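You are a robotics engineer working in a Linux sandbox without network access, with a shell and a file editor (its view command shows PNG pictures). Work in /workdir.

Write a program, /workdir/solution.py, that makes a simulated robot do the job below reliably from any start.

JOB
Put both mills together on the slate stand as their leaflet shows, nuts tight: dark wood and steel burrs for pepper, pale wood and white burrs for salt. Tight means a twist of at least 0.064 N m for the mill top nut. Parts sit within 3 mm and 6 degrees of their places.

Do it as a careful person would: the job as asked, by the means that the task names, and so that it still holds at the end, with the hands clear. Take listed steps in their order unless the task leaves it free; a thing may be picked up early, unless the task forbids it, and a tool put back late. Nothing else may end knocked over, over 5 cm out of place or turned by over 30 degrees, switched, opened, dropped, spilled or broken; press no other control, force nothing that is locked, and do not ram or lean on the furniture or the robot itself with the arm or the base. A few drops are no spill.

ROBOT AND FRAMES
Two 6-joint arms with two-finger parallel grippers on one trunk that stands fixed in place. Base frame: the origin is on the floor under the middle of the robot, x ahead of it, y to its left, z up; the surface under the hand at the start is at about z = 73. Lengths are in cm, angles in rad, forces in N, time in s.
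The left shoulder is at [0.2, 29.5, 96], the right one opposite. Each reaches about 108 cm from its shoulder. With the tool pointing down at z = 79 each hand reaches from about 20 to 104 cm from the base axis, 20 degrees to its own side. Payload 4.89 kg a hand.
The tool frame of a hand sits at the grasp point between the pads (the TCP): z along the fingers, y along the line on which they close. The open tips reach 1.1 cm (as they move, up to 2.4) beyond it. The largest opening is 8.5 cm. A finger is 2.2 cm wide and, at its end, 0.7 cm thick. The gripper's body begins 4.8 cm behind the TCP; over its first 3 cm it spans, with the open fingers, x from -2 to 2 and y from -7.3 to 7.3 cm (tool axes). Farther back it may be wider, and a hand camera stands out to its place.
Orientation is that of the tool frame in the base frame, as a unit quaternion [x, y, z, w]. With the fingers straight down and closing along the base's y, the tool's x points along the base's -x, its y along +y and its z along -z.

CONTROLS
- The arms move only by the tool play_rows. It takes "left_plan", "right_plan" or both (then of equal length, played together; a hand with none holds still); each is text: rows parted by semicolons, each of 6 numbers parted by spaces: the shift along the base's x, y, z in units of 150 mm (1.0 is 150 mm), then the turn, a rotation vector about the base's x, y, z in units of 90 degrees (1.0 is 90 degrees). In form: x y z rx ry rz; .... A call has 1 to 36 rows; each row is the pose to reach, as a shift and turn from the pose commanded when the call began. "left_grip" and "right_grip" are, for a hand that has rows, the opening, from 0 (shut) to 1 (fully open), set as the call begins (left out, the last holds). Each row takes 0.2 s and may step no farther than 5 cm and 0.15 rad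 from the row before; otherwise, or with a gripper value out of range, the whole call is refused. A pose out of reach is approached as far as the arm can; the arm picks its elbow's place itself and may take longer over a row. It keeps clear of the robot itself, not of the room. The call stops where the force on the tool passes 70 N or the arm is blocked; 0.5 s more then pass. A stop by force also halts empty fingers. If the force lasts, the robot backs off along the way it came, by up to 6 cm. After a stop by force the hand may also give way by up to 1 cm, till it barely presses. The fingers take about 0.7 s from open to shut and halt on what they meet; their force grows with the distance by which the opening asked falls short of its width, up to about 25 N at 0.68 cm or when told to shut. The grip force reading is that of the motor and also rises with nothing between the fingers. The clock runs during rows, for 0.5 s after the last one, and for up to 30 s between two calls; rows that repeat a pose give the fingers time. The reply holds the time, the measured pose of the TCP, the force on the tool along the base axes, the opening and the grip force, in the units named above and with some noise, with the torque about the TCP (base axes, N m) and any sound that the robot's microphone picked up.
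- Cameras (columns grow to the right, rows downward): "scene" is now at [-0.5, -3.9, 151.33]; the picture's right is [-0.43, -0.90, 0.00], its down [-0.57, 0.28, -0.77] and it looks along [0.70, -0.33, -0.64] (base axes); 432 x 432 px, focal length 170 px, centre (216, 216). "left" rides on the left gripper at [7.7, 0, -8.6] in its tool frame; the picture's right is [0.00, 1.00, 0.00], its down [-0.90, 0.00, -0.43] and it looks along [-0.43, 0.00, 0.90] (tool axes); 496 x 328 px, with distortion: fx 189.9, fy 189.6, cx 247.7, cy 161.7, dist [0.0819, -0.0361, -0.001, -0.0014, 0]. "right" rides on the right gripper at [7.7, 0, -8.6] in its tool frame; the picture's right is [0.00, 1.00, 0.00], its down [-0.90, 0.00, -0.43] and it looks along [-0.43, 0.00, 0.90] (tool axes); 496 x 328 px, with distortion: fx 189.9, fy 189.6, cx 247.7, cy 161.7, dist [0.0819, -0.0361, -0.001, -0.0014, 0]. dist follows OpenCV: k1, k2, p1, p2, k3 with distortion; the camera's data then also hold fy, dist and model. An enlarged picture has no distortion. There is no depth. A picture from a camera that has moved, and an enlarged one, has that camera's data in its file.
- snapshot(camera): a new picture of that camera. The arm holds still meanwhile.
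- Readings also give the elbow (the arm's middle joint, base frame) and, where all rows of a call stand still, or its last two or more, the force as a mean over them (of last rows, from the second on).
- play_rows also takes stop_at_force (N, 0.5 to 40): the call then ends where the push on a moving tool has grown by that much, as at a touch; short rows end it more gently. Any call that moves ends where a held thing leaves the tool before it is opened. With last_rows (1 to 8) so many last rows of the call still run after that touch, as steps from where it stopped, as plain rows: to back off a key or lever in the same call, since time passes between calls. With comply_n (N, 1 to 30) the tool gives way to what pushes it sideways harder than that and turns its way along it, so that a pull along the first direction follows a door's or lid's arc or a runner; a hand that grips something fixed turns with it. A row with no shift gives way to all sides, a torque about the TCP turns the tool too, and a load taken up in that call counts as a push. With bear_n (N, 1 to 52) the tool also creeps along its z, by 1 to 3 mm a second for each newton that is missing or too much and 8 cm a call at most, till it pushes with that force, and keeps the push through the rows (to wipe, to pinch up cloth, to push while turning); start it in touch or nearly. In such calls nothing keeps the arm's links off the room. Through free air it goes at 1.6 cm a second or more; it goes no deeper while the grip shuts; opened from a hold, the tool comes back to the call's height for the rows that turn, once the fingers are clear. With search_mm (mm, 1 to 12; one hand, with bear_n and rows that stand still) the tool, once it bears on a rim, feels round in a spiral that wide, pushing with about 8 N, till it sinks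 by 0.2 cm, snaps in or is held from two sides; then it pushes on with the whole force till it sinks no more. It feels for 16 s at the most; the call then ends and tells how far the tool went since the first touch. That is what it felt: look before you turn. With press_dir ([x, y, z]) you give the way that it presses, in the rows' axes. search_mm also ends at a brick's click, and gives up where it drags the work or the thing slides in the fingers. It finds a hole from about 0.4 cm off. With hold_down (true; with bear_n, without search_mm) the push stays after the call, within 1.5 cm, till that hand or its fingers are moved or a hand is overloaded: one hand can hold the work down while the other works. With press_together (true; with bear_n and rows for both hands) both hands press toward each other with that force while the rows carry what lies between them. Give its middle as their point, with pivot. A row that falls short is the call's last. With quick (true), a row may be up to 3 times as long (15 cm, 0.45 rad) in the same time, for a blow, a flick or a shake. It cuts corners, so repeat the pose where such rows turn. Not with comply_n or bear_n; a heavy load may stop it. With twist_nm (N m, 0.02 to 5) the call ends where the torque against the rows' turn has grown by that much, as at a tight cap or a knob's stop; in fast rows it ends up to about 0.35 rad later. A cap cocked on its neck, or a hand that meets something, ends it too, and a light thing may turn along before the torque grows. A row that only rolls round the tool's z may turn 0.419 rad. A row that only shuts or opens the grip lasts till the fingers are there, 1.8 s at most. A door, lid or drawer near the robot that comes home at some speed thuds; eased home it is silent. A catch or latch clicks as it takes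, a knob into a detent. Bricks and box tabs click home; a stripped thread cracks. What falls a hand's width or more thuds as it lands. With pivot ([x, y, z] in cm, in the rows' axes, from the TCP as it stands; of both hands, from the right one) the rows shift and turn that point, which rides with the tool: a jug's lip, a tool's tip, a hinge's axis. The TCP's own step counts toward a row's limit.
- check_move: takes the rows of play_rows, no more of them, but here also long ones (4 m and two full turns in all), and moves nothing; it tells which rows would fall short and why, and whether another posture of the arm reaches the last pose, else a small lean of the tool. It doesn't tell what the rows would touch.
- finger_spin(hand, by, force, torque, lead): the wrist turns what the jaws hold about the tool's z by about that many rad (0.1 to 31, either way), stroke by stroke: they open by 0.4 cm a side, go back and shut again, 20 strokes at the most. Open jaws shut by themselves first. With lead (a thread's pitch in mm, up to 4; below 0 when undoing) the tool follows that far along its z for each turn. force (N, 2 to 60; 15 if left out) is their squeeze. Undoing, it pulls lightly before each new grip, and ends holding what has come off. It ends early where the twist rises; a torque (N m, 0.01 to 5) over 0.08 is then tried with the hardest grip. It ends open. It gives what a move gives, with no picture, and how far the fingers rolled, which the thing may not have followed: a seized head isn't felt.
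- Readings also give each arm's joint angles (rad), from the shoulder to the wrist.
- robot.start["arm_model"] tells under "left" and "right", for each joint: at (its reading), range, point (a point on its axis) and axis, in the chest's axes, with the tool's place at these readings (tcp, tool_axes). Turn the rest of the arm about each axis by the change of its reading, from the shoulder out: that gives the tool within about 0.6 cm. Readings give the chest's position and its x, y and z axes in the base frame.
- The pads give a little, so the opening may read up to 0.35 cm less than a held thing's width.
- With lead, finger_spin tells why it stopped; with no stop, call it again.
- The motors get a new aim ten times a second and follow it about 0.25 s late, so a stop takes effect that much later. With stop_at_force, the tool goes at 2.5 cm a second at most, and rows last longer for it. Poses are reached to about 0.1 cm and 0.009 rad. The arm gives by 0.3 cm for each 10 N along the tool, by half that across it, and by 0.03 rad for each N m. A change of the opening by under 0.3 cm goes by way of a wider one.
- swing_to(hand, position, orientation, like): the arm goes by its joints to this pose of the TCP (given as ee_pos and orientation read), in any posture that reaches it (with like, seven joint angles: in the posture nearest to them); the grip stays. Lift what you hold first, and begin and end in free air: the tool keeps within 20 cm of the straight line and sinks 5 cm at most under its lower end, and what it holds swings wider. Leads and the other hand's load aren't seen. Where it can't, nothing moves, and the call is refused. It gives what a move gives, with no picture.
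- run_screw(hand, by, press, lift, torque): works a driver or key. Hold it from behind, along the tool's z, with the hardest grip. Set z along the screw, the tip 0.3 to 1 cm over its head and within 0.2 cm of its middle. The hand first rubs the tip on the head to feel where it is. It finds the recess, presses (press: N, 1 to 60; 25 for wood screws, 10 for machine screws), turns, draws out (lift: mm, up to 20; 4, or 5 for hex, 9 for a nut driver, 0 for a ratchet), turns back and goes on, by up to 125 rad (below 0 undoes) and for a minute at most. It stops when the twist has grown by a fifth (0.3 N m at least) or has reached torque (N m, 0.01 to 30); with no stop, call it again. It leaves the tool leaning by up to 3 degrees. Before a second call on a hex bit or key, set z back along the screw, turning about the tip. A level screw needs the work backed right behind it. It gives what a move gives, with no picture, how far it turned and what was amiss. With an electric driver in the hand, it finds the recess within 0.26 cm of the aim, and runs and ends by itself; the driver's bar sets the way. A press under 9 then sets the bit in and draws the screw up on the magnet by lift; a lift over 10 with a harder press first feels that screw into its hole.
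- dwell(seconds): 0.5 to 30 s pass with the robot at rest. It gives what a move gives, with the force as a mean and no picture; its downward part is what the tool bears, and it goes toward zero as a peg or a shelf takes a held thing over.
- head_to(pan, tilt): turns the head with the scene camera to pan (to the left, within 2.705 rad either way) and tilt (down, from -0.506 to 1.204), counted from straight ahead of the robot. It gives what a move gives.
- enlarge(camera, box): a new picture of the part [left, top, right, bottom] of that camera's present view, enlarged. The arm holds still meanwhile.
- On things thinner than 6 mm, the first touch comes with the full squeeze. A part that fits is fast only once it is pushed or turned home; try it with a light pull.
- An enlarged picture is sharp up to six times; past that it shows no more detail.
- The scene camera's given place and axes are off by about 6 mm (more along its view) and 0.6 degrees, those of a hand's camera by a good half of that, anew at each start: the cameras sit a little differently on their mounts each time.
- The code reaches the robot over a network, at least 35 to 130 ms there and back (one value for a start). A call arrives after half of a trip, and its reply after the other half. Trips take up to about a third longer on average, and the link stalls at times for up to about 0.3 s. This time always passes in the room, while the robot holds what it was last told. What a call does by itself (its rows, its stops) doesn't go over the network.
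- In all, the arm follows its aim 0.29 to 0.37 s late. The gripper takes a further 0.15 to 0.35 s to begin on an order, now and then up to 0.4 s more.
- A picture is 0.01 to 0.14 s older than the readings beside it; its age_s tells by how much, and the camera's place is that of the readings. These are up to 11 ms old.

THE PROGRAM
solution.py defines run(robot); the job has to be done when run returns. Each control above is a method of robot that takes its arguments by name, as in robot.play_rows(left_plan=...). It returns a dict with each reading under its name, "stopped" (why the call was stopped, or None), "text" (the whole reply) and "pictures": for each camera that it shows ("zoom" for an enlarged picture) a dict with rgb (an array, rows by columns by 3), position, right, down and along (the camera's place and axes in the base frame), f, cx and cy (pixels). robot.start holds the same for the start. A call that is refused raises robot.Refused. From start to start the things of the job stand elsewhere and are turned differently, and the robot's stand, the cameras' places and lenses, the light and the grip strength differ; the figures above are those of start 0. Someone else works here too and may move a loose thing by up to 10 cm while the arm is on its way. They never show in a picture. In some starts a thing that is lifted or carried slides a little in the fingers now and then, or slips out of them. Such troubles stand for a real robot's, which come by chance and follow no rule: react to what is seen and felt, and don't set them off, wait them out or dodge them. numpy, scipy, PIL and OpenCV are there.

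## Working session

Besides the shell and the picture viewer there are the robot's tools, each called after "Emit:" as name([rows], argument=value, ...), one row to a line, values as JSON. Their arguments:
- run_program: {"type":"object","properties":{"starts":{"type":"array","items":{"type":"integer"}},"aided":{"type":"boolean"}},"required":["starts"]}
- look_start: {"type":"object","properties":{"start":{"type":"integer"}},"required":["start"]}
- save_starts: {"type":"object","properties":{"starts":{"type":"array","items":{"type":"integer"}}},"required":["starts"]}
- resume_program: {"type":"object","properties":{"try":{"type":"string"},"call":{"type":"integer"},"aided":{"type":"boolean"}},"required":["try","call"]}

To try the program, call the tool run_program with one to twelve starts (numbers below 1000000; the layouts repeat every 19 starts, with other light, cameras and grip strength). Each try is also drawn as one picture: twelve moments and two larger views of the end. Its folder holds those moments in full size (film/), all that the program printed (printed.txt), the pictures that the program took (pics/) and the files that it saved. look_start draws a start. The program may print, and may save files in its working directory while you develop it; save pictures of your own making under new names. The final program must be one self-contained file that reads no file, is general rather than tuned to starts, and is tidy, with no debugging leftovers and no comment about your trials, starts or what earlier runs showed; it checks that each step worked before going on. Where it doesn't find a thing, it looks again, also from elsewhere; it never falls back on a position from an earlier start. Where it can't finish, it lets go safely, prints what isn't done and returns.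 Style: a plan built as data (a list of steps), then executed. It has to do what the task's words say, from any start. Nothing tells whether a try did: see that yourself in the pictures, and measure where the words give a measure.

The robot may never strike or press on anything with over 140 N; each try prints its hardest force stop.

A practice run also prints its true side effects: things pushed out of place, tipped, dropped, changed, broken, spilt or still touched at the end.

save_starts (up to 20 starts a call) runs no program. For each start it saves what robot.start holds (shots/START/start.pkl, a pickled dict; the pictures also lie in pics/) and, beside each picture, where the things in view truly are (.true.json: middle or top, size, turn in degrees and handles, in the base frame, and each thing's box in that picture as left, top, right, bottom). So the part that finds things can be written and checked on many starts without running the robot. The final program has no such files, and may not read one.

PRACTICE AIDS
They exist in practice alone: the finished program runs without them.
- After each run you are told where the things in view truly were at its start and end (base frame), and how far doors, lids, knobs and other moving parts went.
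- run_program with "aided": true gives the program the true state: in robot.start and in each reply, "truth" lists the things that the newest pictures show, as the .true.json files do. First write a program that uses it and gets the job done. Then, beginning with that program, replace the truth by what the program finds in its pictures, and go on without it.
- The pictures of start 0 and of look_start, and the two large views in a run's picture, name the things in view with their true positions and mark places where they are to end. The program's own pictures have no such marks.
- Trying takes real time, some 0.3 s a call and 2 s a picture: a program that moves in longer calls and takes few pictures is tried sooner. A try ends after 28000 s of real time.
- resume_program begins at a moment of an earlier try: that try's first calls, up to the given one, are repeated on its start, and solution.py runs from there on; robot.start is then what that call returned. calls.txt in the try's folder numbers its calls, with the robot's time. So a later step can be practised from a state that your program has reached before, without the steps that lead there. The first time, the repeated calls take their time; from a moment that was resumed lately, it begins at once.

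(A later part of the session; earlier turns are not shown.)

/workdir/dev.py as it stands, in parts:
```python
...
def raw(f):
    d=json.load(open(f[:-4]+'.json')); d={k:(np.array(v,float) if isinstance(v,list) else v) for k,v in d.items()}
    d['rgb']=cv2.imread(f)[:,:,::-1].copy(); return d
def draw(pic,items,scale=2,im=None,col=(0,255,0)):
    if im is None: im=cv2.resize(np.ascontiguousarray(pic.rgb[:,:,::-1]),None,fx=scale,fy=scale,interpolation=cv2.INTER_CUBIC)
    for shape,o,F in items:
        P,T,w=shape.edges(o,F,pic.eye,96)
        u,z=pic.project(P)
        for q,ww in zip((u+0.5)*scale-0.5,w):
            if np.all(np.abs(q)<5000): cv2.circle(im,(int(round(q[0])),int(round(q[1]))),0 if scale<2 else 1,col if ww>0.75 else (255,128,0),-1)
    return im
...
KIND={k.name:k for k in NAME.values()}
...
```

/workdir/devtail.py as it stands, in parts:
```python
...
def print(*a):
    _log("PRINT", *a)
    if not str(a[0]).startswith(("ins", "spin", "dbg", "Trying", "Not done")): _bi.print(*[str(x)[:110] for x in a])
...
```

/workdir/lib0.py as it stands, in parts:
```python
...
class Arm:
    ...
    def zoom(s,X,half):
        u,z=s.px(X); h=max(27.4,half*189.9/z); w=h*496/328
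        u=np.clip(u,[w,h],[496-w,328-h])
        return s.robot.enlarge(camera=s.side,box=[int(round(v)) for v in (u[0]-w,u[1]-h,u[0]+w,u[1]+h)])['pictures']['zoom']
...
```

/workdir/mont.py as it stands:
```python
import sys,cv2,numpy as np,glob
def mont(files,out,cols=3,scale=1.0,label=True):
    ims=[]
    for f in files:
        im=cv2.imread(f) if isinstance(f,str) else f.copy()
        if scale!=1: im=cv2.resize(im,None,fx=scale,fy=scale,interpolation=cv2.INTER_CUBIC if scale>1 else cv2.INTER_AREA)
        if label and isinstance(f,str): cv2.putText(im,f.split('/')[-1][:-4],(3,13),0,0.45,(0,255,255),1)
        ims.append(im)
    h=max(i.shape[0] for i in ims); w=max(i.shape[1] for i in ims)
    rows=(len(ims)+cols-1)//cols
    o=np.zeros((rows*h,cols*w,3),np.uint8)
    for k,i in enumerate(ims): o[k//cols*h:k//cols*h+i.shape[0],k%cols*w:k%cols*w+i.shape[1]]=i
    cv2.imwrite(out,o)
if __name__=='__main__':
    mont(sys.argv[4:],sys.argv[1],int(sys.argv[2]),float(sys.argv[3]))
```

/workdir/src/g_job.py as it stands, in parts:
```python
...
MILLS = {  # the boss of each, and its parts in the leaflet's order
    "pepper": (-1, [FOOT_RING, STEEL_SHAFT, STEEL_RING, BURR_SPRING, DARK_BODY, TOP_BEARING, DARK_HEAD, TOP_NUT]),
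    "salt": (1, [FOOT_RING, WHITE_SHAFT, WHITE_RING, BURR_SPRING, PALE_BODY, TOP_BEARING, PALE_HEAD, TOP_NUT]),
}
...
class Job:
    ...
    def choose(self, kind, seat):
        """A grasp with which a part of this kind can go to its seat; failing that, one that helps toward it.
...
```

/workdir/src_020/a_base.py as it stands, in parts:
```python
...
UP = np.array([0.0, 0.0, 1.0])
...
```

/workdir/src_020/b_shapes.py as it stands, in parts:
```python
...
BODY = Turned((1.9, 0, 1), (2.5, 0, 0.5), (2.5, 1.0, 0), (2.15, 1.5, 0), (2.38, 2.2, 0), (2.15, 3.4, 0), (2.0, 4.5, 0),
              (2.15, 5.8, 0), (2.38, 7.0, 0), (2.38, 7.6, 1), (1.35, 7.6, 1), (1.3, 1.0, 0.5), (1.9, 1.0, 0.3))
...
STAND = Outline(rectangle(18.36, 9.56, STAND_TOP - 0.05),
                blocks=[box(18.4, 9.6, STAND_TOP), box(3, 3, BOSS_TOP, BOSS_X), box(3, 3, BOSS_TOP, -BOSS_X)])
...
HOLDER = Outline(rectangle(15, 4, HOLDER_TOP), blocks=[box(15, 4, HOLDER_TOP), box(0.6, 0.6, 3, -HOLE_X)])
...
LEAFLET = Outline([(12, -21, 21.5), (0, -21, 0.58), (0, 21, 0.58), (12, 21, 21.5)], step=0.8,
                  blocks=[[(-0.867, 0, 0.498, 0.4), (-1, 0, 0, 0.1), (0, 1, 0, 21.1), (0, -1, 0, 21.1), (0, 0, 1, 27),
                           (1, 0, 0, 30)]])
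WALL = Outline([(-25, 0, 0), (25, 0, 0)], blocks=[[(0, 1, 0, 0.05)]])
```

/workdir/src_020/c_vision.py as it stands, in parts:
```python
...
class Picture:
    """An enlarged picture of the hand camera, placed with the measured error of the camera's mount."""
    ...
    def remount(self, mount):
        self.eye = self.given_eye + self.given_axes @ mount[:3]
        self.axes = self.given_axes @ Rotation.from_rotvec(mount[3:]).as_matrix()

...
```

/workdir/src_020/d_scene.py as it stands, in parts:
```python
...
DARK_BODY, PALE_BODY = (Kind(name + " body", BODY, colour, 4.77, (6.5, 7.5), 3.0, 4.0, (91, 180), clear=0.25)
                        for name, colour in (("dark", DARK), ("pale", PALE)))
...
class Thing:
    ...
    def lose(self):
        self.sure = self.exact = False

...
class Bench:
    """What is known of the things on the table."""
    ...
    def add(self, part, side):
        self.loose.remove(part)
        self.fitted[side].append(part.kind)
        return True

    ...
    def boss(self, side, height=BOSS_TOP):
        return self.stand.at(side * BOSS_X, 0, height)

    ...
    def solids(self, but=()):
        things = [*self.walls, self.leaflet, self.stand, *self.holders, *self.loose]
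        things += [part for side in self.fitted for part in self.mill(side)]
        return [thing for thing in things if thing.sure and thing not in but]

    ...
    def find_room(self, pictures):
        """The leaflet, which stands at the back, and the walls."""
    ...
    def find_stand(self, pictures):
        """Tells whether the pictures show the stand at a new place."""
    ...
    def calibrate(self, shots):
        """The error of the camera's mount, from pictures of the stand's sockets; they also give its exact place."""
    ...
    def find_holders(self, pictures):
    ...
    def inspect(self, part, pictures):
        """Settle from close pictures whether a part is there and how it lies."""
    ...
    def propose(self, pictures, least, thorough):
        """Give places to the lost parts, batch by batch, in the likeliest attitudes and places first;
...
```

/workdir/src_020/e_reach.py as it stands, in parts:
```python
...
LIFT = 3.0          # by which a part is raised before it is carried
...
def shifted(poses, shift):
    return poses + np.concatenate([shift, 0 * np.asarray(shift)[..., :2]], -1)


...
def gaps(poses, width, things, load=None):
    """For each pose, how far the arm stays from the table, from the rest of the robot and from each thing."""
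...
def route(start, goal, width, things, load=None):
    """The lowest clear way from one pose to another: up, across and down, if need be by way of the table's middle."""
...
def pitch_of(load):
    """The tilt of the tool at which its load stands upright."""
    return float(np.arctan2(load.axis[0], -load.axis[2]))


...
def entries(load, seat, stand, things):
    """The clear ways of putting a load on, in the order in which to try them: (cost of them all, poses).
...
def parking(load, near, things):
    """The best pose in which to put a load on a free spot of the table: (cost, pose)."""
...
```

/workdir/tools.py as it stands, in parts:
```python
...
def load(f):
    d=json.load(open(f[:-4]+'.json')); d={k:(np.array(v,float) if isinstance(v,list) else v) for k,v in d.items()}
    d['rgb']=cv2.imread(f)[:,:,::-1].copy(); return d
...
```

Emit:
run_program(starts=[112,113,114,115,116,117,118,119,120,121,127,129])

```text
start 112: the program ran to its end; ended at 1446 s after 518 calls; force stops 0; side effects: none; picture: runs/020_start112/film.png
truly, at the start (base frame, cm): slate mill stand middle [65.3, -20.0, 74.6], turned -96.0 degrees; foot ring middle [67.2, -34.3, 73.8], turned 8.0 degrees; steel burr ring middle [45.0, 5.6, 73.6], turned -165.0 degrees; burr spring middle [79.0, -20.1, 74.1], turned 101.0 degrees; pepper mill body middle [63.3, 4.6, 76.8], turned 76.0 degrees; top bearing middle [56.2, 1.8, 73.8], turned -59.0 degrees; pepper mill head middle [48.6, -6.8, 74.7], turned 133.0 degrees; foot ring middle [50.8, -17.0, 73.8], turned 68.0 degrees; ceramic burr shaft middle [76.7, -32.8, 80.3], turned -87.0 degrees; ceramic burr ring middle [50.2, -49.6, 73.6], turned -107.0 degrees; burr spring middle [76.1, -57.7, 74.1], turned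 100.0 degrees; salt mill body middle [60.8, -42.7, 76.8], turned -108.0 degrees; top bearing middle [50.9, -24.8, 73.8], turned 121.0 degrees; salt mill head middle [48.9, -34.3, 74.7], turned -8.0 degrees; mill top nut middle [51.3, 16.3, 73.8], turned -67.0 degrees; mill top nut middle [54.7, -37.7, 73.8], turned 55.0 degrees
truly, at the end (base frame, cm): slate mill stand middle [65.3, -20.0, 74.6], turned -96.0 degrees; foot ring middle [64.7, -24.6, 76.2], turned -34.0 degrees; steel burr ring middle [65.8, -15.4, 77.1], turned -167.0 degrees; burr spring middle [65.7, -15.4, 78.8], turned 126.0 degrees; pepper mill body middle [65.8, -15.4, 80.8], turned 84.0 degrees; top bearing middle [64.8, -24.6, 84.6], turned -42.0 degrees; pepper mill head middle [65.8, -15.4, 86.3], turned 136.0 degrees; foot ring middle [65.8, -15.4, 76.2], turned 72.0 degrees; ceramic burr shaft middle [64.8, -24.5, 82.2], turned -104.0 degrees; burr spring middle [64.8, -24.6, 78.8], turned 35.0 degrees; salt mill body middle [64.8, -24.5, 80.8], turned -103.0 degrees; top bearing middle [65.8, -15.4, 84.6], turned 129.0 degrees; salt mill head middle [64.8, -24.6, 86.3], turned -1.0 degrees; mill top nut middle [65.8, -15.4, 88.8], turned -71.0 degrees; mill top nut middle [64.8, -24.6, 88.8], turned 52.0 degrees; pepper shaft holder middle [76.2, -11.8, 74.4], turned -89.0 degrees
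Trying again: the dark body is no longer where it was.
Both mills are together and their nuts are tight.

start 113: the program ran to its end; ended at 1398 s after 518 calls; force stops 0; side effects: none; picture: runs/020_start113/film.png
truly, at the start (base frame, cm): slate mill stand middle [62.7, -35.7, 74.6], turned -93.0 degrees; foot ring middle [47.9, -37.6, 73.8], turned -91.0 degrees; steel burr shaft middle [71.7, -32.3, 80.3], turned -90.0 degrees; steel burr ring middle [39.0, -38.2, 73.6], turned -34.0 degrees; burr spring middle [63.9, -5.9, 74.1], turned 91.0 degrees; pepper mill body middle [66.7, -12.7, 76.8], turned -126.0 degrees; top bearing middle [42.3, -28.9, 73.8], turned 176.0 degrees; pepper mill head middle [47.5, -17.4, 74.7], turned -42.0 degrees; foot ring middle [40.8, -66.5, 73.8], turned 150.0 degrees; ceramic burr shaft middle [71.7, -43.7, 80.3], turned -90.0 degrees; ceramic burr ring middle [57.9, -18.4, 73.6], turned 80.0 degrees; burr spring middle [56.7, -23.3, 74.1], turned -24.0 degrees; salt mill body middle [44.3, -52.4, 76.8], turned 163.0 degrees; top bearing middle [53.5, -46.7, 73.8], turned -157.0 degrees; salt mill head middle [63.8, -51.9, 74.7], turned 60.0 degrees; mill top nut middle [37.5, -13.1, 73.8], turned -131.0 degrees
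truly, at the end (base frame, cm): slate mill stand middle [62.7, -35.7, 74.6], turned -93.0 degrees; foot ring middle [63.0, -31.1, 76.2], turned -86.0 degrees; steel burr shaft middle [63.0, -31.1, 82.2], turned -100.0 degrees; steel burr ring middle [63.0, -31.1, 77.1], turned -28.0 degrees; burr spring middle [62.9, -31.0, 78.8], turned 90.0 degrees; pepper mill body middle [62.9, -31.1, 80.8], turned -121.0 degrees; top bearing middle [62.9, -31.1, 84.6], turned -178.0 degrees; pepper mill head middle [62.9, -31.1, 86.3], turned -38.0 degrees; foot ring middle [62.5, -40.2, 76.2], turned 155.0 degrees; ceramic burr shaft middle [62.5, -40.3, 82.2], turned -100.0 degrees; ceramic burr ring middle [62.5, -40.2, 77.1], turned 62.0 degrees; burr spring middle [62.5, -40.2, 78.8], turned -1.0 degrees; salt mill body middle [62.5, -40.2, 80.8], turned 168.0 degrees; top bearing middle [62.5, -40.3, 84.6], turned -146.0 degrees; salt mill head middle [62.5, -40.2, 86.3], turned 64.0 degrees; mill top nut middle [63.0, -31.1, 88.8], turned -134.0 degrees
Both mills are together and their nuts are tight.

start 114: the program ran to its end; ended at 1449 s after 554 calls; force stops 0; side effects: none; picture: runs/020_start114/film.png
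truly, at the start (base frame, cm): slate mill stand middle [66.5, -23.3, 74.6], turned -96.0 degrees; foot ring middle [60.2, -4.6, 73.8], turned -52.0 degrees; steel burr shaft middle [78.4, -11.5, 80.3], turned -85.0 degrees; steel burr ring middle [62.4, 4.5, 73.6], turned -76.0 degrees; burr spring middle [55.8, 13.3, 73.6], turned 3.0 degrees; pepper mill body middle [52.5, 3.9, 76.8], turned 72.0 degrees; top bearing middle [69.6, -7.7, 73.8], turned 70.0 degrees; pepper mill head middle [76.5, 7.3, 74.7], turned -17.0 degrees; foot ring middle [41.5, -46.5, 73.8], turned 132.0 degrees; ceramic burr shaft middle [78.1, -31.7, 80.3], turned -90.0 degrees; ceramic burr ring middle [56.3, -20.7, 73.6], turned -128.0 degrees; burr spring middle [51.7, -56.2, 74.1], turned -77.0 degrees; salt mill body middle [82.7, -47.7, 76.8], turned 177.0 degrees; top bearing middle [55.9, -49.4, 73.8], turned 117.0 degrees; salt mill head middle [60.9, -40.5, 74.7], turned -41.0 degrees; mill top nut middle [49.3, -23.1, 73.8], turned 92.0 degrees
truly, at the end (base frame, cm): slate mill stand middle [66.5, -23.3, 74.6], turned -96.0 degrees; foot ring middle [66.9, -18.7, 76.2], turned -53.0 degrees; steel burr shaft middle [66.9, -18.7, 82.2], turned -101.0 degrees; steel burr ring middle [66.9, -18.7, 77.1], turned -76.0 degrees; burr spring middle [65.9, -27.9, 78.8], turned -154.0 degrees; pepper mill body middle [66.9, -18.7, 80.8], turned 77.0 degrees; top bearing middle [66.9, -18.7, 84.6], turned 78.0 degrees; pepper mill head middle [66.9, -18.7, 86.3], turned -10.0 degrees; foot ring middle [66.0, -27.9, 76.2], turned 127.0 degrees; ceramic burr shaft middle [66.0, -27.9, 82.2], turned -103.0 degrees; ceramic burr ring middle [65.9, -27.9, 77.1], turned -120.0 degrees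; burr spring middle [66.9, -18.7, 78.8], turned -2.0 degrees; salt mill body middle [65.9, -27.9, 80.8], turned -143.0 degrees; top bearing middle [66.0, -27.9, 84.6], turned -180.0 degrees; salt mill head middle [66.0, -27.9, 86.3], turned -40.0 degrees; mill top nut middle [66.9, -18.7, 88.8], turned 92.0 degrees
Trying again: the foot ring slipped out of the fingers.
Trying again: the dark head slipped out of the fingers.
Both mills are together and their nuts are tight.

start 115: the program ran to its end; ended at 1234 s after 452 calls; force stops 0; side effects: none; picture: runs/020_start115/film.png
truly, at the start (base frame, cm): slate mill stand middle [65.9, -22.9, 74.6], turned -93.0 degrees; foot ring middle [50.3, -17.6, 73.8], turned 127.0 degrees; steel burr shaft middle [75.4, -18.8, 80.3], turned -90.0 degrees; steel burr ring middle [61.8, -7.8, 73.6], turned 1.0 degrees; burr spring middle [47.3, -12.3, 74.1], turned 171.0 degrees; pepper mill body middle [60.1, 0.6, 76.8], turned 76.0 degrees; top bearing middle [68.0, -3.1, 73.8], turned 16.0 degrees; pepper mill head middle [49.5, 13.3, 74.7], turned -104.0 degrees; foot ring middle [47.4, -35.6, 73.8], turned 89.0 degrees; ceramic burr shaft middle [76.7, -28.7, 80.3], turned -90.0 degrees; ceramic burr ring middle [70.4, -36.9, 73.6], turned -173.0 degrees; burr spring middle [73.5, -30.2, 74.1], turned 150.0 degrees; salt mill body middle [41.8, -47.4, 76.8], turned 19.0 degrees; top bearing middle [55.6, -26.7, 73.8], turned -159.0 degrees; salt mill head middle [71.5, -47.3, 74.7], turned 21.0 degrees; mill top nut middle [46.2, -7.2, 73.8], turned 59.0 degrees
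truly, at the end (base frame, cm): slate mill stand middle [65.9, -22.9, 74.6], turned -93.0 degrees; foot ring middle [65.7, -27.4, 76.2], turned 132.0 degrees; steel burr ring middle [66.1, -18.2, 77.1], turned 33.0 degrees; burr spring middle [66.1, -18.2, 78.8], turned -177.0 degrees; pepper mill body middle [66.1, -18.2, 80.8], turned 81.0 degrees; top bearing middle [66.1, -18.2, 84.6], turned 19.0 degrees; pepper mill head middle [66.1, -18.2, 86.3], turned -101.0 degrees; foot ring middle [66.1, -18.2, 76.2], turned 94.0 degrees; ceramic burr shaft middle [65.7, -27.5, 82.2], turned -100.0 degrees; ceramic burr ring middle [65.7, -27.4, 77.1], turned -126.0 degrees; burr spring middle [65.6, -27.5, 78.8], turned 136.0 degrees; salt mill body middle [65.7, -27.4, 80.8], turned 4.0 degrees; top bearing middle [65.7, -27.4, 84.6], turned -162.0 degrees; salt mill head middle [65.7, -27.4, 86.3], turned 79.0 degrees; mill top nut middle [66.1, -18.3, 88.8], turned 58.0 degrees; mill top nut middle [65.7, -27.5, 88.8], turned 169.0 degrees
Both mills are together and their nuts are tight.

start 116: the program ran to its end; ended at 1298 s after 480 calls; force stops 0; side effects: none; picture: runs/020_start116/film.png
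truly, at the start (base frame, cm): slate mill stand middle [70.8, -25.5, 74.6], turned -96.0 degrees; foot ring middle [59.9, -21.9, 73.8], turned -176.0 degrees; steel burr shaft middle [81.7, -22.3, 80.3], turned -90.0 degrees; steel burr ring middle [66.7, -5.9, 73.6], turned 51.0 degrees; burr spring middle [77.5, 4.4, 74.1], turned 151.0 degrees; pepper mill body middle [50.7, 0.6, 76.8], turned 40.0 degrees; top bearing middle [78.7, -5.3, 73.8], turned 32.0 degrees; pepper mill head middle [46.4, -9.7, 74.7], turned 54.0 degrees; foot ring middle [47.3, -23.3, 73.8], turned -11.0 degrees; ceramic burr shaft middle [81.7, -33.7, 80.3], turned -90.0 degrees; ceramic burr ring middle [70.9, -49.6, 73.6], turned -67.0 degrees; burr spring middle [80.5, -53.5, 74.1], turned 158.0 degrees; salt mill body middle [49.4, -49.2, 76.8], turned 121.0 degrees; top bearing middle [57.6, -44.9, 73.8], turned 34.0 degrees; salt mill head middle [87.1, -59.2, 74.7], turned -163.0 degrees; mill top nut middle [48.9, -15.9, 73.8], turned -9.0 degrees
truly, at the end (base frame, cm): slate mill stand middle [70.8, -25.5, 74.6], turned -96.0 degrees; foot ring middle [71.3, -20.9, 76.2], turned -171.0 degrees; steel burr ring middle [71.3, -20.9, 77.1], turned 62.0 degrees; burr spring middle [71.3, -21.0, 78.8], turned 130.0 degrees; pepper mill body middle [71.3, -20.9, 80.8], turned 44.0 degrees; top bearing middle [71.3, -21.0, 84.6], turned 37.0 degrees; pepper mill head middle [71.3, -21.0, 86.3], turned 58.0 degrees; foot ring middle [70.3, -30.1, 76.2], turned -6.0 degrees; ceramic burr shaft middle [70.3, -30.1, 82.2], turned -104.0 degrees; ceramic burr ring middle [70.2, -30.1, 77.1], turned -74.0 degrees; burr spring middle [70.3, -30.0, 78.8], turned -170.0 degrees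; salt mill body middle [70.2, -30.2, 80.8], turned 121.0 degrees; top bearing middle [70.3, -30.1, 84.6], turned 45.0 degrees; salt mill head middle [70.3, -30.1, 86.3], turned -82.0 degrees; mill top nut middle [70.3, -30.1, 88.8], turned -14.0 degrees; mill top nut middle [71.3, -20.9, 88.8], turned -26.0 degrees
Both mills are together and their nuts are tight.

start 117: the program ran to its end; ended at 1319 s after 495 calls; force stops 0; side effects: none; picture: runs/020_start117/film.png
truly, at the start (base frame, cm): slate mill stand middle [68.1, -32.3, 74.6], turned -86.0 degrees; foot ring middle [46.5, -41.8, 73.8], turned 29.0 degrees; steel burr shaft middle [81.7, -27.3, 80.3], turned -90.0 degrees; steel burr ring middle [51.9, -9.4, 73.6], turned 0.0 degrees; burr spring middle [63.9, -4.9, 74.1], turned -83.0 degrees; pepper mill body middle [80.3, -4.8, 76.8], turned -148.0 degrees; top bearing middle [60.9, -17.3, 73.8], turned -20.0 degrees; pepper mill head middle [50.7, -30.1, 74.7], turned -35.0 degrees; foot ring middle [57.1, -40.1, 73.8], turned -133.0 degrees; ceramic burr shaft middle [78.7, -38.5, 80.3], turned -94.0 degrees; ceramic burr ring middle [44.9, -57.7, 73.6], turned -124.0 degrees; burr spring middle [77.4, -29.1, 74.1], turned 38.0 degrees; salt mill body middle [66.8, -59.0, 76.8], turned 62.0 degrees; top bearing middle [62.2, -51.2, 73.8], turned 159.0 degrees; salt mill head middle [75.8, -59.0, 74.7], turned 67.0 degrees; mill top nut middle [69.8, -10.9, 73.8], turned -28.0 degrees
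truly, at the end (base frame, cm): slate mill stand middle [68.1, -32.3, 74.6], turned -86.0 degrees; foot ring middle [68.4, -36.9, 76.2], turned 34.0 degrees; steel burr ring middle [67.8, -27.7, 77.1], turned 7.0 degrees; pepper mill body middle [67.8, -27.7, 80.8], turned -143.0 degrees; top bearing middle [67.8, -27.7, 84.6], turned -9.0 degrees; pepper mill head middle [67.8, -27.7, 86.3], turned -31.0 degrees; foot ring middle [67.8, -27.7, 76.2], turned -127.0 degrees; ceramic burr shaft middle [68.4, -36.9, 82.2], turned -94.0 degrees; ceramic burr ring middle [68.5, -36.9, 77.1], turned -125.0 degrees; burr spring middle [68.5, -36.9, 78.8], turned 22.0 degrees; salt mill body middle [68.5, -36.9, 80.8], turned 80.0 degrees; top bearing middle [68.4, -36.9, 84.6], turned 173.0 degrees; salt mill head middle [68.4, -36.9, 86.3], turned -68.0 degrees; mill top nut middle [67.8, -27.7, 88.8], turned -28.0 degrees; mill top nut middle [68.4, -36.9, 88.8], turned -75.0 degrees; pepper shaft holder middle [81.7, -23.8, 74.4], turned -90.0 degrees
Trying again: the pale head slipped out of the fingers.
Both mills are together and their nuts are tight.

start 118: the program ran to its end; ended at 1826 s after 732 calls; force stops 0; side effects: none; picture: runs/020_start118/film.png
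truly, at the start (base frame, cm): slate mill stand middle [72.8, -24.0, 74.6], turned -92.0 degrees; foot ring middle [62.7, -10.3, 73.8], turned 95.0 degrees; steel burr shaft middle [86.7, -17.3, 80.3], turned -90.0 degrees; steel burr ring middle [62.2, -35.4, 73.6], turned 117.0 degrees; burr spring middle [56.7, -2.8, 74.1], turned -167.0 degrees; pepper mill body middle [65.1, -2.5, 76.8], turned 158.0 degrees; top bearing middle [72.5, -10.3, 73.8], turned 29.0 degrees; pepper mill head middle [61.0, -23.2, 74.7], turned 175.0 degrees; foot ring middle [70.0, -42.3, 73.8], turned -66.0 degrees; ceramic burr shaft middle [86.4, -27.9, 80.3], turned -88.0 degrees; ceramic burr ring middle [48.1, -35.8, 73.6], turned -162.0 degrees; burr spring middle [82.0, -14.4, 74.1], turned 52.0 degrees; salt mill body middle [52.4, -54.8, 76.8], turned -56.0 degrees; top bearing middle [75.1, -58.9, 73.8], turned 149.0 degrees; salt mill head middle [98.5, -48.0, 74.7], turned 57.0 degrees; mill top nut middle [55.3, -25.2, 73.8], turned 21.0 degrees
truly, at the end (base frame, cm): slate mill stand middle [72.8, -24.0, 74.6], turned -92.0 degrees; foot ring middle [73.0, -19.4, 76.2], turned 75.0 degrees; steel burr shaft middle [73.0, -19.4, 82.2], turned -99.0 degrees; steel burr ring middle [73.0, -19.4, 77.1], turned 121.0 degrees; burr spring middle [72.7, -28.5, 78.8], turned -169.0 degrees; pepper mill body middle [73.0, -19.4, 80.8], turned 162.0 degrees; top bearing middle [73.0, -19.4, 84.6], turned -5.0 degrees; pepper mill head middle [73.0, -19.4, 86.3], turned 179.0 degrees; foot ring middle [72.7, -28.6, 76.2], turned -25.0 degrees; ceramic burr ring middle [72.7, -28.6, 77.1], turned -161.0 degrees; burr spring middle [73.0, -19.4, 78.8], turned 47.0 degrees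; salt mill body middle [72.7, -28.6, 80.8], turned -49.0 degrees; top bearing middle [72.7, -28.6, 84.6], turned 127.0 degrees; salt mill head middle [72.7, -28.6, 86.3], turned 109.0 degrees; mill top nut middle [73.0, -19.4, 88.8], turned 19.0 degrees; mill top nut middle [72.7, -28.6, 88.8], turned -97.0 degrees
Trying again: the fingers missed the foot ring.
Trying again: the white burr shaft does not go on.
Trying again: the pale body does not go on.
Both mills are together and their nuts are tight.

start 119: the program ran to its end; ended at 1264 s after 460 calls; force stops 0; side effects: none; picture: runs/020_start119/film.png
truly, at the start (base frame, cm): slate mill stand middle [56.9, -21.1, 74.6], turned -91.0 degrees; foot ring middle [49.2, 4.8, 73.8], turned -145.0 degrees; steel burr shaft middle [71.1, -17.8, 80.3], turned -82.0 degrees; steel burr ring middle [59.2, -0.2, 73.6], turned 63.0 degrees; burr spring middle [66.4, -31.0, 74.1], turned 17.0 degrees; pepper mill body middle [72.8, 4.6, 76.8], turned 43.0 degrees; top bearing middle [42.1, -18.6, 73.8], turned -5.0 degrees; pepper mill head middle [38.4, 2.1, 74.7], turned -56.0 degrees; foot ring middle [61.5, -50.2, 73.8], turned 155.0 degrees; ceramic burr shaft middle [70.9, -27.6, 80.3], turned -88.0 degrees; ceramic burr ring middle [63.1, -39.9, 73.6], turned -10.0 degrees; burr spring middle [76.1, -15.5, 74.1], turned 74.0 degrees; salt mill body middle [37.0, -47.2, 76.8], turned -18.0 degrees; top bearing middle [54.7, -45.9, 73.8], turned -9.0 degrees; salt mill head middle [31.6, -25.6, 74.7], turned 118.0 degrees; mill top nut middle [40.0, -24.4, 73.8], turned -48.0 degrees
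truly, at the end (base frame, cm): slate mill stand middle [56.9, -21.1, 74.6], turned -91.0 degrees; foot ring middle [57.0, -16.6, 76.2], turned -141.0 degrees; steel burr shaft middle [57.0, -16.5, 82.2], turned -99.0 degrees; steel burr ring middle [57.0, -16.6, 77.1], turned 62.0 degrees; burr spring middle [57.1, -16.5, 78.8], turned 15.0 degrees; pepper mill body middle [57.0, -16.5, 80.8], turned 49.0 degrees; top bearing middle [57.0, -16.6, 84.6], turned -3.0 degrees; pepper mill head middle [57.0, -16.6, 86.3], turned -51.0 degrees; foot ring middle [56.8, -25.8, 76.2], turned -139.0 degrees; ceramic burr shaft middle [56.8, -25.7, 82.2], turned -99.0 degrees; ceramic burr ring middle [56.8, -25.8, 77.1], turned -7.0 degrees; burr spring middle [56.9, -25.8, 78.8], turned 56.0 degrees; salt mill body middle [56.8, -25.7, 80.8], turned -28.0 degrees; top bearing middle [56.8, -25.7, 84.6], turned 31.0 degrees; salt mill head middle [56.8, -25.7, 86.3], turned 116.0 degrees; mill top nut middle [57.0, -16.5, 88.8], turned -51.0 degrees
Trying again: the white burr shaft is not in its place.
Both mills are together and their nuts are tight.

start 120: the program ran to its end; ended at 1038 s after 456 calls; force stops 0; side effects: none; picture: runs/020_start120/film.png
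truly, at the start (base frame, cm): slate mill stand middle [66.2, -22.7, 74.6], turned -100.0 degrees; foot ring middle [54.0, -33.6, 73.8], turned 174.0 degrees; steel burr ring middle [75.0, 4.4, 73.6], turned 9.0 degrees; burr spring middle [65.2, -37.2, 74.1], turned -11.0 degrees; pepper mill body middle [77.7, 15.9, 76.8], turned 124.0 degrees; top bearing middle [71.4, -2.9, 73.8], turned 111.0 degrees; pepper mill head middle [44.5, -5.8, 74.7], turned -39.0 degrees; foot ring middle [60.8, -5.2, 73.8], turned -165.0 degrees; ceramic burr shaft middle [77.9, -29.3, 80.3], turned -90.0 degrees; ceramic burr ring middle [51.3, -16.0, 73.6], turned 95.0 degrees; burr spring middle [73.9, -59.3, 74.1], turned 59.0 degrees; salt mill body middle [71.7, -45.1, 76.8], turned -99.0 degrees; top bearing middle [38.4, -50.9, 73.8], turned -18.0 degrees; salt mill head middle [53.9, -44.4, 74.7], turned -16.0 degrees; mill top nut middle [45.7, -18.2, 73.8], turned -7.0 degrees; mill top nut middle [43.1, -27.3, 73.8], turned -119.0 degrees
truly, at the end (base frame, cm): slate mill stand middle [66.2, -22.7, 74.6], turned -100.0 degrees; foot ring middle [65.4, -27.2, 76.2], turned 178.0 degrees; steel burr shaft middle [67.1, -18.2, 82.2], turned -102.0 degrees; steel burr ring middle [67.1, -18.2, 77.1], turned 18.0 degrees; burr spring middle [67.0, -18.3, 78.8], turned 0.0 degrees; pepper mill body middle [67.1, -18.2, 80.8], turned -145.0 degrees; top bearing middle [71.4, -2.9, 73.8], turned 111.0 degrees; pepper mill head middle [44.5, -5.8, 74.7], turned -39.0 degrees; foot ring middle [67.1, -18.2, 76.2], turned -161.0 degrees; ceramic burr shaft middle [65.4, -27.3, 82.2], turned -100.0 degrees; ceramic burr ring middle [65.4, -27.2, 77.1], turned 103.0 degrees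; burr spring middle [65.4, -27.3, 78.8], turned 158.0 degrees; salt mill body middle [71.3, -7.8, 76.2], turned -86.0 degrees; top bearing middle [38.4, -50.9, 73.8], turned -18.0 degrees; salt mill head middle [53.9, -44.4, 74.7], turned -16.0 degrees; mill top nut middle [45.7, -18.2, 73.8], turned -7.0 degrees
Trying again: the dark body slipped out of the fingers.
Trying again: the pale body slipped out of the fingers.
Trying again: there is no clear way for the hand.
Trying again: there is no clear way for the hand.
Trying again: there is no clear way for the hand.
Trying again: there is no clear way for the hand.
Trying again: there is no clear way for the hand.
Trying again: there is no clear way for the hand.
Trying again: there is no clear way for the hand.
Trying again: there is no clear way for the hand.
Trying again: there is no clear way for the hand.
Trying again: there is no clear way for the hand.
Trying again: there is no clear way for the hand.
Trying again: there is no clear way for the hand.
Could not fit the pale body of the salt mill: it did not work after many tries.
Not done: fit the pale body of the salt mill; fit the top bearing of the pepper mill; fit the top bearing of the salt mill; fit the dark head of the pepper mill; fit the pale head of the salt mill; fit the top nut of the pepper mill; fit the top nut of the salt mill; take the hand away
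Trying again: there is no clear way for the hand.

start 121: the program ran to its end; ended at 1487 s after 583 calls; force stops 0; side effects: none; picture: runs/020_start121/film.png
truly, at the start (base frame, cm): slate mill stand middle [56.4, -25.7, 74.6], turned -90.0 degrees; foot ring middle [42.9, -19.9, 73.8], turned 74.0 degrees; steel burr shaft middle [65.1, -27.3, 80.3], turned -94.0 degrees; steel burr ring middle [64.1, -41.0, 73.6], turned 41.0 degrees; burr spring middle [48.6, -24.3, 74.1], turned 148.0 degrees; pepper mill body middle [56.5, -10.8, 76.8], turned -121.0 degrees; top bearing middle [47.3, -29.5, 73.8], turned -85.0 degrees; pepper mill head middle [47.5, -2.0, 74.7], turned 82.0 degrees; foot ring middle [48.7, -52.7, 73.8], turned -71.0 degrees; ceramic burr shaft middle [73.2, -38.2, 80.3], turned -89.0 degrees; ceramic burr ring middle [40.6, -60.2, 73.6], turned 158.0 degrees; burr spring middle [56.4, -46.4, 74.1], turned 88.0 degrees; salt mill body middle [66.3, -57.4, 76.8], turned 7.0 degrees; top bearing middle [36.2, -30.1, 73.8], turned 62.0 degrees; salt mill head middle [49.0, -44.5, 74.7], turned 119.0 degrees; mill top nut middle [69.7, -9.8, 73.8], turned 64.0 degrees
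truly, at the end (base frame, cm): slate mill stand middle [56.4, -25.7, 74.6], turned -90.0 degrees; foot ring middle [56.4, -21.1, 76.2], turned 79.0 degrees; steel burr shaft middle [56.4, -21.1, 82.2], turned -98.0 degrees; steel burr ring middle [56.4, -21.1, 77.1], turned 42.0 degrees; burr spring middle [56.4, -30.3, 78.8], turned 150.0 degrees; pepper mill body middle [56.4, -21.1, 80.8], turned -118.0 degrees; top bearing middle [56.4, -21.1, 84.6], turned -103.0 degrees; pepper mill head middle [56.4, -21.1, 86.3], turned 85.0 degrees; foot ring middle [56.3, -30.3, 76.2], turned -86.0 degrees; ceramic burr shaft middle [56.4, -30.3, 82.2], turned -98.0 degrees; burr spring middle [56.4, -21.1, 78.8], turned 83.0 degrees; salt mill body middle [56.3, -30.4, 80.8], turned 61.0 degrees; top bearing middle [56.3, -30.4, 84.6], turned 70.0 degrees; salt mill head middle [56.3, -30.3, 86.3], turned 125.0 degrees; mill top nut middle [56.4, -21.1, 88.8], turned 62.0 degrees; mill top nut middle [56.3, -30.3, 88.8], turned -68.0 degrees
Trying again: the steel burr ring slipped out of the fingers.
Trying again: the steel burr ring slipped out of the fingers.
Trying again: the fingers missed the spring.
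Both mills are together and their nuts are tight.

start 127: the program ran to its end; ended at 1402 s after 517 calls; force stops 0; side effects: none; picture: runs/020_start127/film.png
truly, at the start (base frame, cm): slate mill stand middle [62.9, -31.8, 74.6], turned -92.0 degrees; foot ring middle [50.7, -24.9, 73.8], turned 135.0 degrees; steel burr shaft middle [72.7, -28.3, 80.3], turned -90.0 degrees; steel burr ring middle [34.8, -32.0, 73.6], turned -70.0 degrees; burr spring middle [70.1, -1.5, 74.1], turned -71.0 degrees; pepper mill body middle [51.8, 3.7, 76.8], turned 149.0 degrees; top bearing middle [55.6, -16.3, 73.8], turned -59.0 degrees; pepper mill head middle [43.3, -40.6, 74.7], turned -9.0 degrees; foot ring middle [52.5, -56.2, 73.8], turned 95.0 degrees; ceramic burr shaft middle [72.3, -38.2, 80.3], turned -88.0 degrees; ceramic burr ring middle [46.1, -48.8, 73.6], turned 135.0 degrees; burr spring middle [72.6, -34.7, 75.7], turned -171.0 degrees; salt mill body middle [59.6, -50.5, 76.8], turned -1.0 degrees; top bearing middle [53.9, -41.2, 73.8], turned 109.0 degrees; salt mill head middle [82.4, -62.4, 74.7], turned 119.0 degrees; mill top nut middle [71.3, -7.2, 73.8], turned -22.0 degrees
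truly, at the end (base frame, cm): slate mill stand middle [62.9, -31.8, 74.6], turned -92.0 degrees; foot ring middle [62.8, -36.4, 76.2], turned 140.0 degrees; steel burr shaft middle [63.1, -27.2, 82.2], turned -99.0 degrees; steel burr ring middle [63.1, -27.2, 77.1], turned -65.0 degrees; pepper mill body middle [63.1, -27.3, 80.8], turned 153.0 degrees; top bearing middle [63.1, -27.2, 84.6], turned -50.0 degrees; pepper mill head middle [63.1, -27.3, 86.3], turned -5.0 degrees; foot ring middle [63.0, -27.2, 76.2], turned 100.0 degrees; ceramic burr shaft middle [62.8, -36.4, 82.2], turned -99.0 degrees; ceramic burr ring middle [62.8, -36.4, 77.1], turned 128.0 degrees; burr spring middle [62.8, -36.4, 78.8], turned -133.0 degrees; salt mill body middle [62.8, -36.5, 80.8], turned 4.0 degrees; top bearing middle [62.8, -36.4, 84.6], turned 111.0 degrees; salt mill head middle [62.8, -36.4, 86.3], turned 179.0 degrees; mill top nut middle [63.1, -27.2, 88.8], turned -24.0 degrees; mill top nut middle [62.8, -36.4, 88.8], turned 107.0 degrees
Trying again: the white burr ring slipped out of the fingers.
Both mills are together and their nuts are tight.

start 129: the program ran to its end; ended at 1317 s after 506 calls; force stops 0; side effects: none; picture: runs/020_start129/film.png
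truly, at the start (base frame, cm): slate mill stand middle [62.0, -30.8, 74.6], turned -95.0 degrees; foot ring middle [42.5, 9.1, 73.8], turned -120.0 degrees; steel burr shaft middle [73.9, -21.0, 80.3], turned -88.0 degrees; steel burr ring middle [39.0, -15.0, 73.6], turned -121.0 degrees; burr spring middle [60.5, 0.1, 75.8], turned 12.0 degrees; pepper mill body middle [81.1, -2.7, 76.8], turned 160.0 degrees; top bearing middle [61.2, -0.3, 73.8], turned -104.0 degrees; pepper mill head middle [61.8, -8.5, 74.7], turned 131.0 degrees; foot ring middle [45.1, -23.1, 73.8], turned -136.0 degrees; ceramic burr shaft middle [73.2, -32.0, 80.3], turned -86.0 degrees; ceramic burr ring middle [54.2, -52.4, 73.6], turned -4.0 degrees; salt mill body middle [43.2, -49.0, 76.8], turned -23.0 degrees; top bearing middle [68.0, -49.0, 73.8], turned 9.0 degrees; salt mill head middle [51.5, -35.1, 74.7], turned -70.0 degrees; mill top nut middle [48.6, -41.2, 73.8], turned -69.0 degrees; mill top nut middle [58.6, -16.9, 73.8], turned -59.0 degrees
truly, at the end (base frame, cm): slate mill stand middle [62.0, -30.8, 74.6], turned -95.0 degrees; foot ring middle [62.4, -26.1, 76.2], turned -115.0 degrees; steel burr shaft middle [62.4, -26.2, 82.2], turned -102.0 degrees; burr spring middle [62.3, -26.2, 78.8], turned 40.0 degrees; pepper mill body middle [62.4, -26.1, 80.8], turned 176.0 degrees; top bearing middle [62.3, -26.2, 84.6], turned -103.0 degrees; pepper mill head middle [62.3, -26.2, 86.3], turned 137.0 degrees; foot ring middle [61.6, -35.3, 76.2], turned -132.0 degrees; ceramic burr shaft middle [61.6, -35.3, 82.2], turned -102.0 degrees; ceramic burr ring middle [61.6, -35.3, 77.1], turned -19.0 degrees; salt mill body middle [61.7, -35.3, 80.8], turned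 -18.0 degrees; top bearing middle [61.6, -35.3, 84.6], turned 17.0 degrees; salt mill head middle [61.6, -35.3, 86.3], turned -86.0 degrees; mill top nut middle [62.4, -26.2, 88.8], turned -72.0 degrees; mill top nut middle [61.6, -35.3, 88.8], turned -111.0 degrees; pepper shaft holder middle [73.8, -17.5, 74.4], turned -88.0 degrees
Trying again: the spring is no longer where it was.
Both mills are together and their nuts are tight.
```

View /workdir/runs/020_start120/film.png

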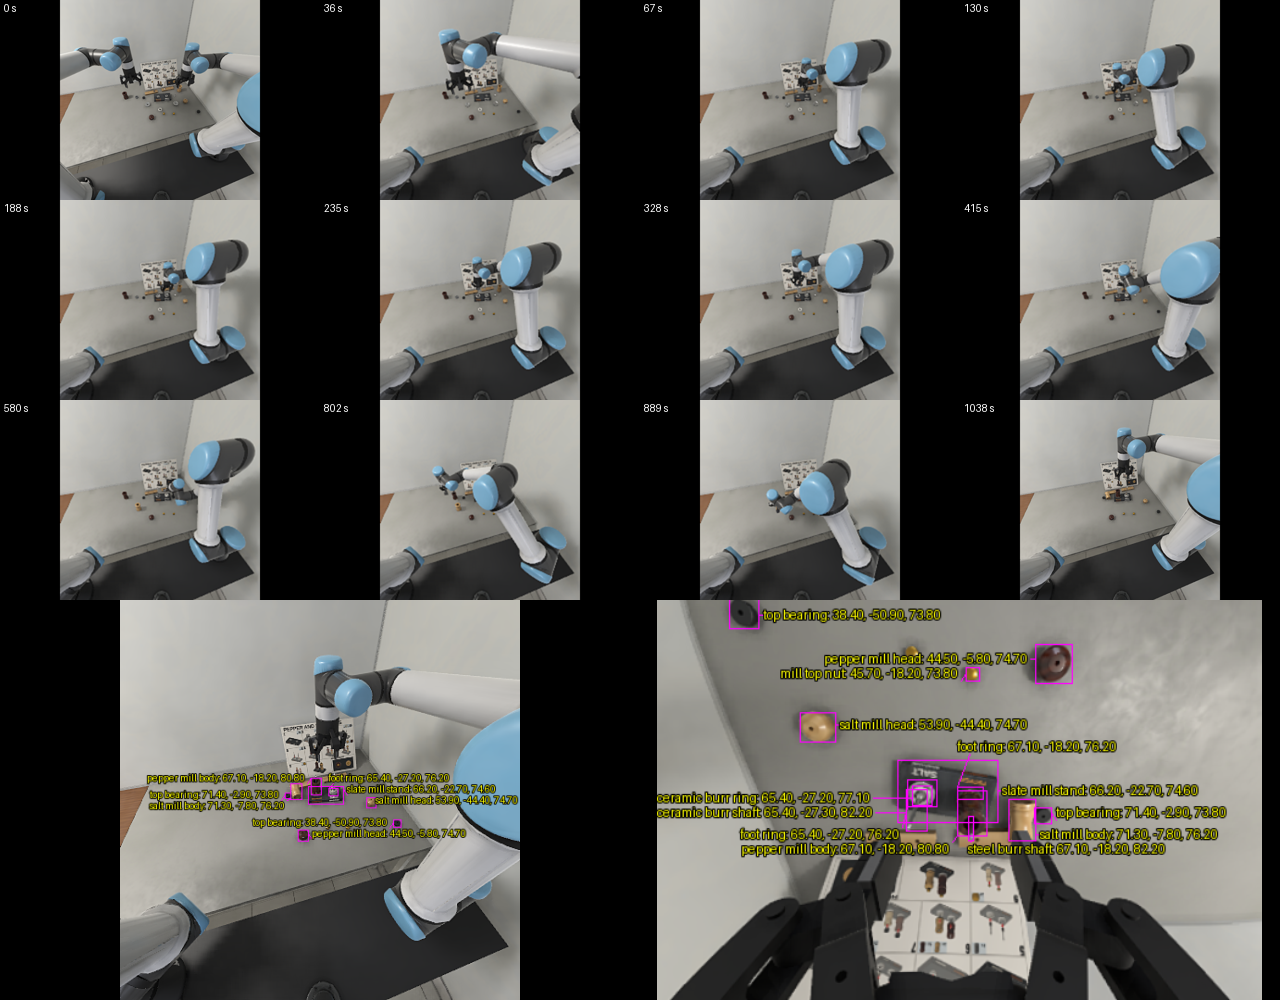

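```bash
cd /workdir; d=runs/020_start120; ls $d; ls $d/pics | grep png | tail -22; sed -n '375,460p' $d/calls.txt | cut -c1-260
```

```text
calls.txt
film
film.png
pics
printed.txt
solution.py
315_zoom.png
317_zoom.png
319_zoom.png
346_zoom.png
349_zoom.png
366_zoom.png
372_zoom.png
375_zoom.png
379_zoom.png
381_zoom.png
400_zoom.png
402_zoom.png
426_zoom.png
429_zoom.png
443_zoom.png
458_zoom.png
461_zoom.png
474_zoom.png
477_zoom.png
480_zoom.png
484_zoom.png
487_zoom.png
375 793.9 s play_rows
376 796.0 s play_rows
377 802.1 s play_rows
378 802.2 s enlarge
379 807.2 s play_rows
380 809.0 s play_rows
381 809.2 s enlarge
382 816.3 s play_rows
383 817.3 s play_rows
384 820.7 s play_rows
385 822.1 s play_rows
386 823.5 s play_rows
387 825.0 s play_rows
388 826.4 s play_rows
389 828.2 s play_rows
390 830.5 s play_rows
391 832.7 s play_rows
392 835.9 s play_rows
393 840.5 s play_rows
394 842.3 s play_rows
395 842.4 s enlarge
396 844.3 s play_rows
397 845.7 s play_rows
398 847.1 s play_rows
399 848.5 s play_rows
400 850.0 s play_rows
401 851.4 s play_rows
402 852.8 s play_rows
403 854.2 s play_rows
404 862.0 s play_rows
405 868.8 s play_rows
406 870.2 s play_rows
407 872.3 s play_rows
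408 874.8 s play_rows
409 874.9 s enlarge
410 880.7 s play_rows
411 881.7 s play_rows
412 881.8 s enlarge
413 885.5 s play_rows
414 887.1 s play_rows
415 889.4 s play_rows
416 891.6 s play_rows
417 895.1 s play_rows
418 898.7 s play_rows
419 900.1 s play_rows
420 902.2 s play_rows
421 903.6 s play_rows
422 907.2 s play_rows
423 909.0 s play_rows
424 909.1 s enlarge
425 913.6 s play_rows
426 915.4 s play_rows
427 915.6 s enlarge
428 919.0 s play_rows
429 920.8 s play_rows
430 921.0 s enlarge
431 955.4 s play_rows
432 957.2 s play_rows
433 957.3 s enlarge
434 962.8 s play_rows
435 964.6 s play_rows
436 964.7 s enlarge
437 978.4 s play_rows
438 984.0 s play_rows
439 985.8 s play_rows
440 987.2 s play_rows
441 990.7 s play_rows
442 992.1 s play_rows
443 993.5 s play_rows
444 994.9 s play_rows
445 996.3 s play_rows
446 997.8 s play_rows
447 999.6 s play_rows
448 1001.0 s play_rows
449 1003.4 s play_rows
450 1019.7 s play_rows
451 1021.1 s play_rows
452 1023.1 s play_rows
453 1024.9 s play_rows
454 1030.4 s play_rows
455 1035.8 s play_rows
456 1037.6 s play_rows
```

```bash
cd /workdir; cat > t43.py <<'E'
from dev import *
run='runs/020_start120'
fs=sorted(glob.glob(run+'/pics/*zoom.png'),key=lambda f:int(os.path.basename(f).split('_')[0]))
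P=lambda a,b,m=np.zeros(6):[Picture(raw(f),m) for f in fs[a:b]]
ps=P(0,36); B=Bench(MILLS.values()); B.find_room(ps); B.find_stand(ps)
m=B.calibrate(list(zip(P(36,46),[-1,1]*5)))
for p in ps: p.remount(m)
B.find_room(ps); B.find_holders(ps)
for batch in B.propose(ps,0.9,False): pass
for side,kinds in MILLS.values():
    for k in kinds[:5 if side<0 else 4]: B.add(next(p for p in B.loose if p.kind is k),side)
body=next(p for p in B.loose if p.kind is PALE_BODY); body.lose()
n=len(fs)
for batch in B.propose(P(n-5,n-2,m),0.8,True):
    print([(p.kind.name,p.middle,p.axis,w) for p,w in batch]); B.inspect(body,P(n-2,n,m))
print(body.sure,body.middle,body.axis)
pickle.dump([(x.origin,x.frame,x.sure) for x in [B.leaflet,B.stand,*B.holders]]+[[(p.kind.name,p.origin,p.frame,p.sure) for p in B.loose],[(w.origin,w.frame) for w in B.walls],m],open('state120.pkl','wb'))
ims=[draw(p,[(BODY,body.origin,body.frame)],1) for p in P(n-5,n,m)]
h=min(i.shape[0] for i in ims); w=min(i.shape[1] for i in ims); ims=[i[:h,:w] for i in ims]+[0*ims[0][:h,:w]]
cv2.imwrite('/tmp/a.png',np.vstack([np.hstack(ims[:3]),np.hstack(ims[3:])]))
E
OMP_NUM_THREADS=1 timeout 570 python t43.py
```

```text
[('pale body', array([71.497, -8.343, 75.451]), array([ 1.   ,  0.01 , -0.017]), np.float64(1.6004726879099263))]
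True [71.441 -8.211 75.451] [ 1.     0.01  -0.017]
```

View /tmp/a.png

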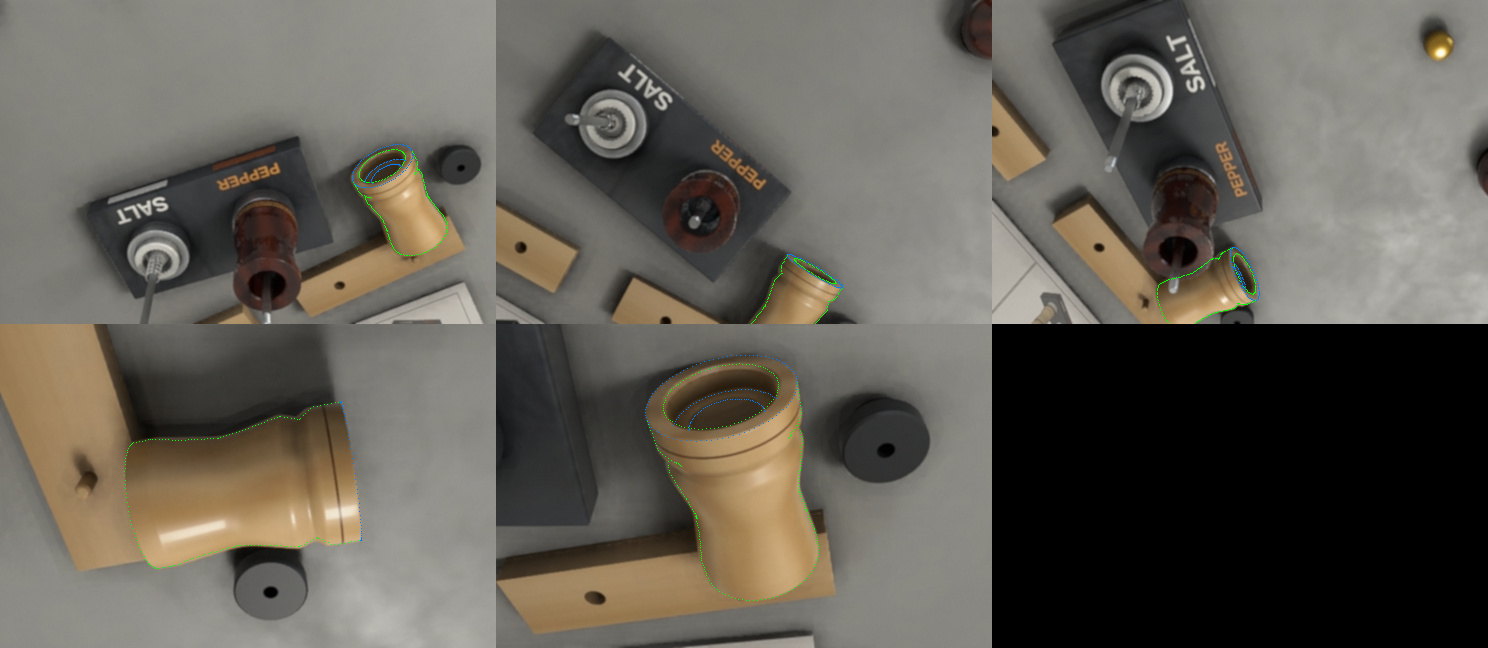

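```bash
cd /workdir; cat > t44.py <<'E'
from dev import *
def state():
    B=Bench(MILLS.values()); D=pickle.load(open('state120.pkl','rb'))
    for x,(o,f,s) in zip([B.leaflet,B.stand,*B.holders],D): x.origin,x.frame,x.sure=o,f,s
    B.loose=[Thing(KIND[n].shape,o,f,KIND[n],s) for n,o,f,s in D[4]]; B.walls=[Thing(WALL,o,f,sure=True) for o,f in D[5]]
    B.fitted={side:kinds[:5 if side<0 else 4] for side,kinds in MILLS.values()}
    return B
if __name__=='__main__':
    B=state(); J=Job.__new__(Job); J.bench=B; J.troubles=1; J.chance=np.random.default_rng(0)
    g,direct=J.choose(PALE_BODY,B.boss(1,PALE_BODY.seat)); print(g.cost,direct,g.pose[:3],np.degrees(g.pose[3:]),g.back,np.degrees(pitch_of(g.load)))
    g.part.lose(); T=B.solids(); names=['table','robot']+[t.kind.name if t.kind else {id(WALL):'wall',id(LEAFLET):'leaflet',id(STAND):'stand',id(HOLDER):'holder'}[id(t.shape)] for t in T]
    start=shifted(g.pose,LIFT*UP); seat=B.boss(1,PALE_BODY.seat)
    c,poses=entries(g.load,seat,B.stand,T); print('entry',c,[(p[:3],np.degrees(p[3:])) for p in poses])
    c,pp=parking(g.load,start[:3],T); print('park',c,pp[:3],np.degrees(pp[3:])); print('leaflet',B.leaflet.origin)
    for h in range(0,30,2):
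        r=gaps(shifted(start,h*UP)[None],4.77,T,g.load)[0]; print(h,{n:round(v,2) for n,v in zip(names,r) if v<2.5})
    for goal in [shifted(p,14*UP) for p in poses]+[shifted(pp,3*UP)]:
        try: print(np.array(route(start,goal,4.77,T,g.load)))
        except Stuck as e: print(e)
E
OMP_NUM_THREADS=1 timeout 570 python t44.py
```

```text
3.040989922158029 False [74.953 -8.177 77.167] [180.565 -10.   ] [0.174 0.002 0.985] 81.0
entry inf []
park 1.7104226669544447 [58.679  3.684 81.178] [-25.  65.]
leaflet [ 82.8   -27.675  73.   ]
0 {'holder': np.float64(1.28)}
2 {'holder': np.float64(1.88)}
4 {}
6 {}
8 {}
10 {}
12 {}
14 {}
16 {}
18 {}
20 {}
22 {}
24 {}
26 {}
28 {}
there is no clear way for the hand
```

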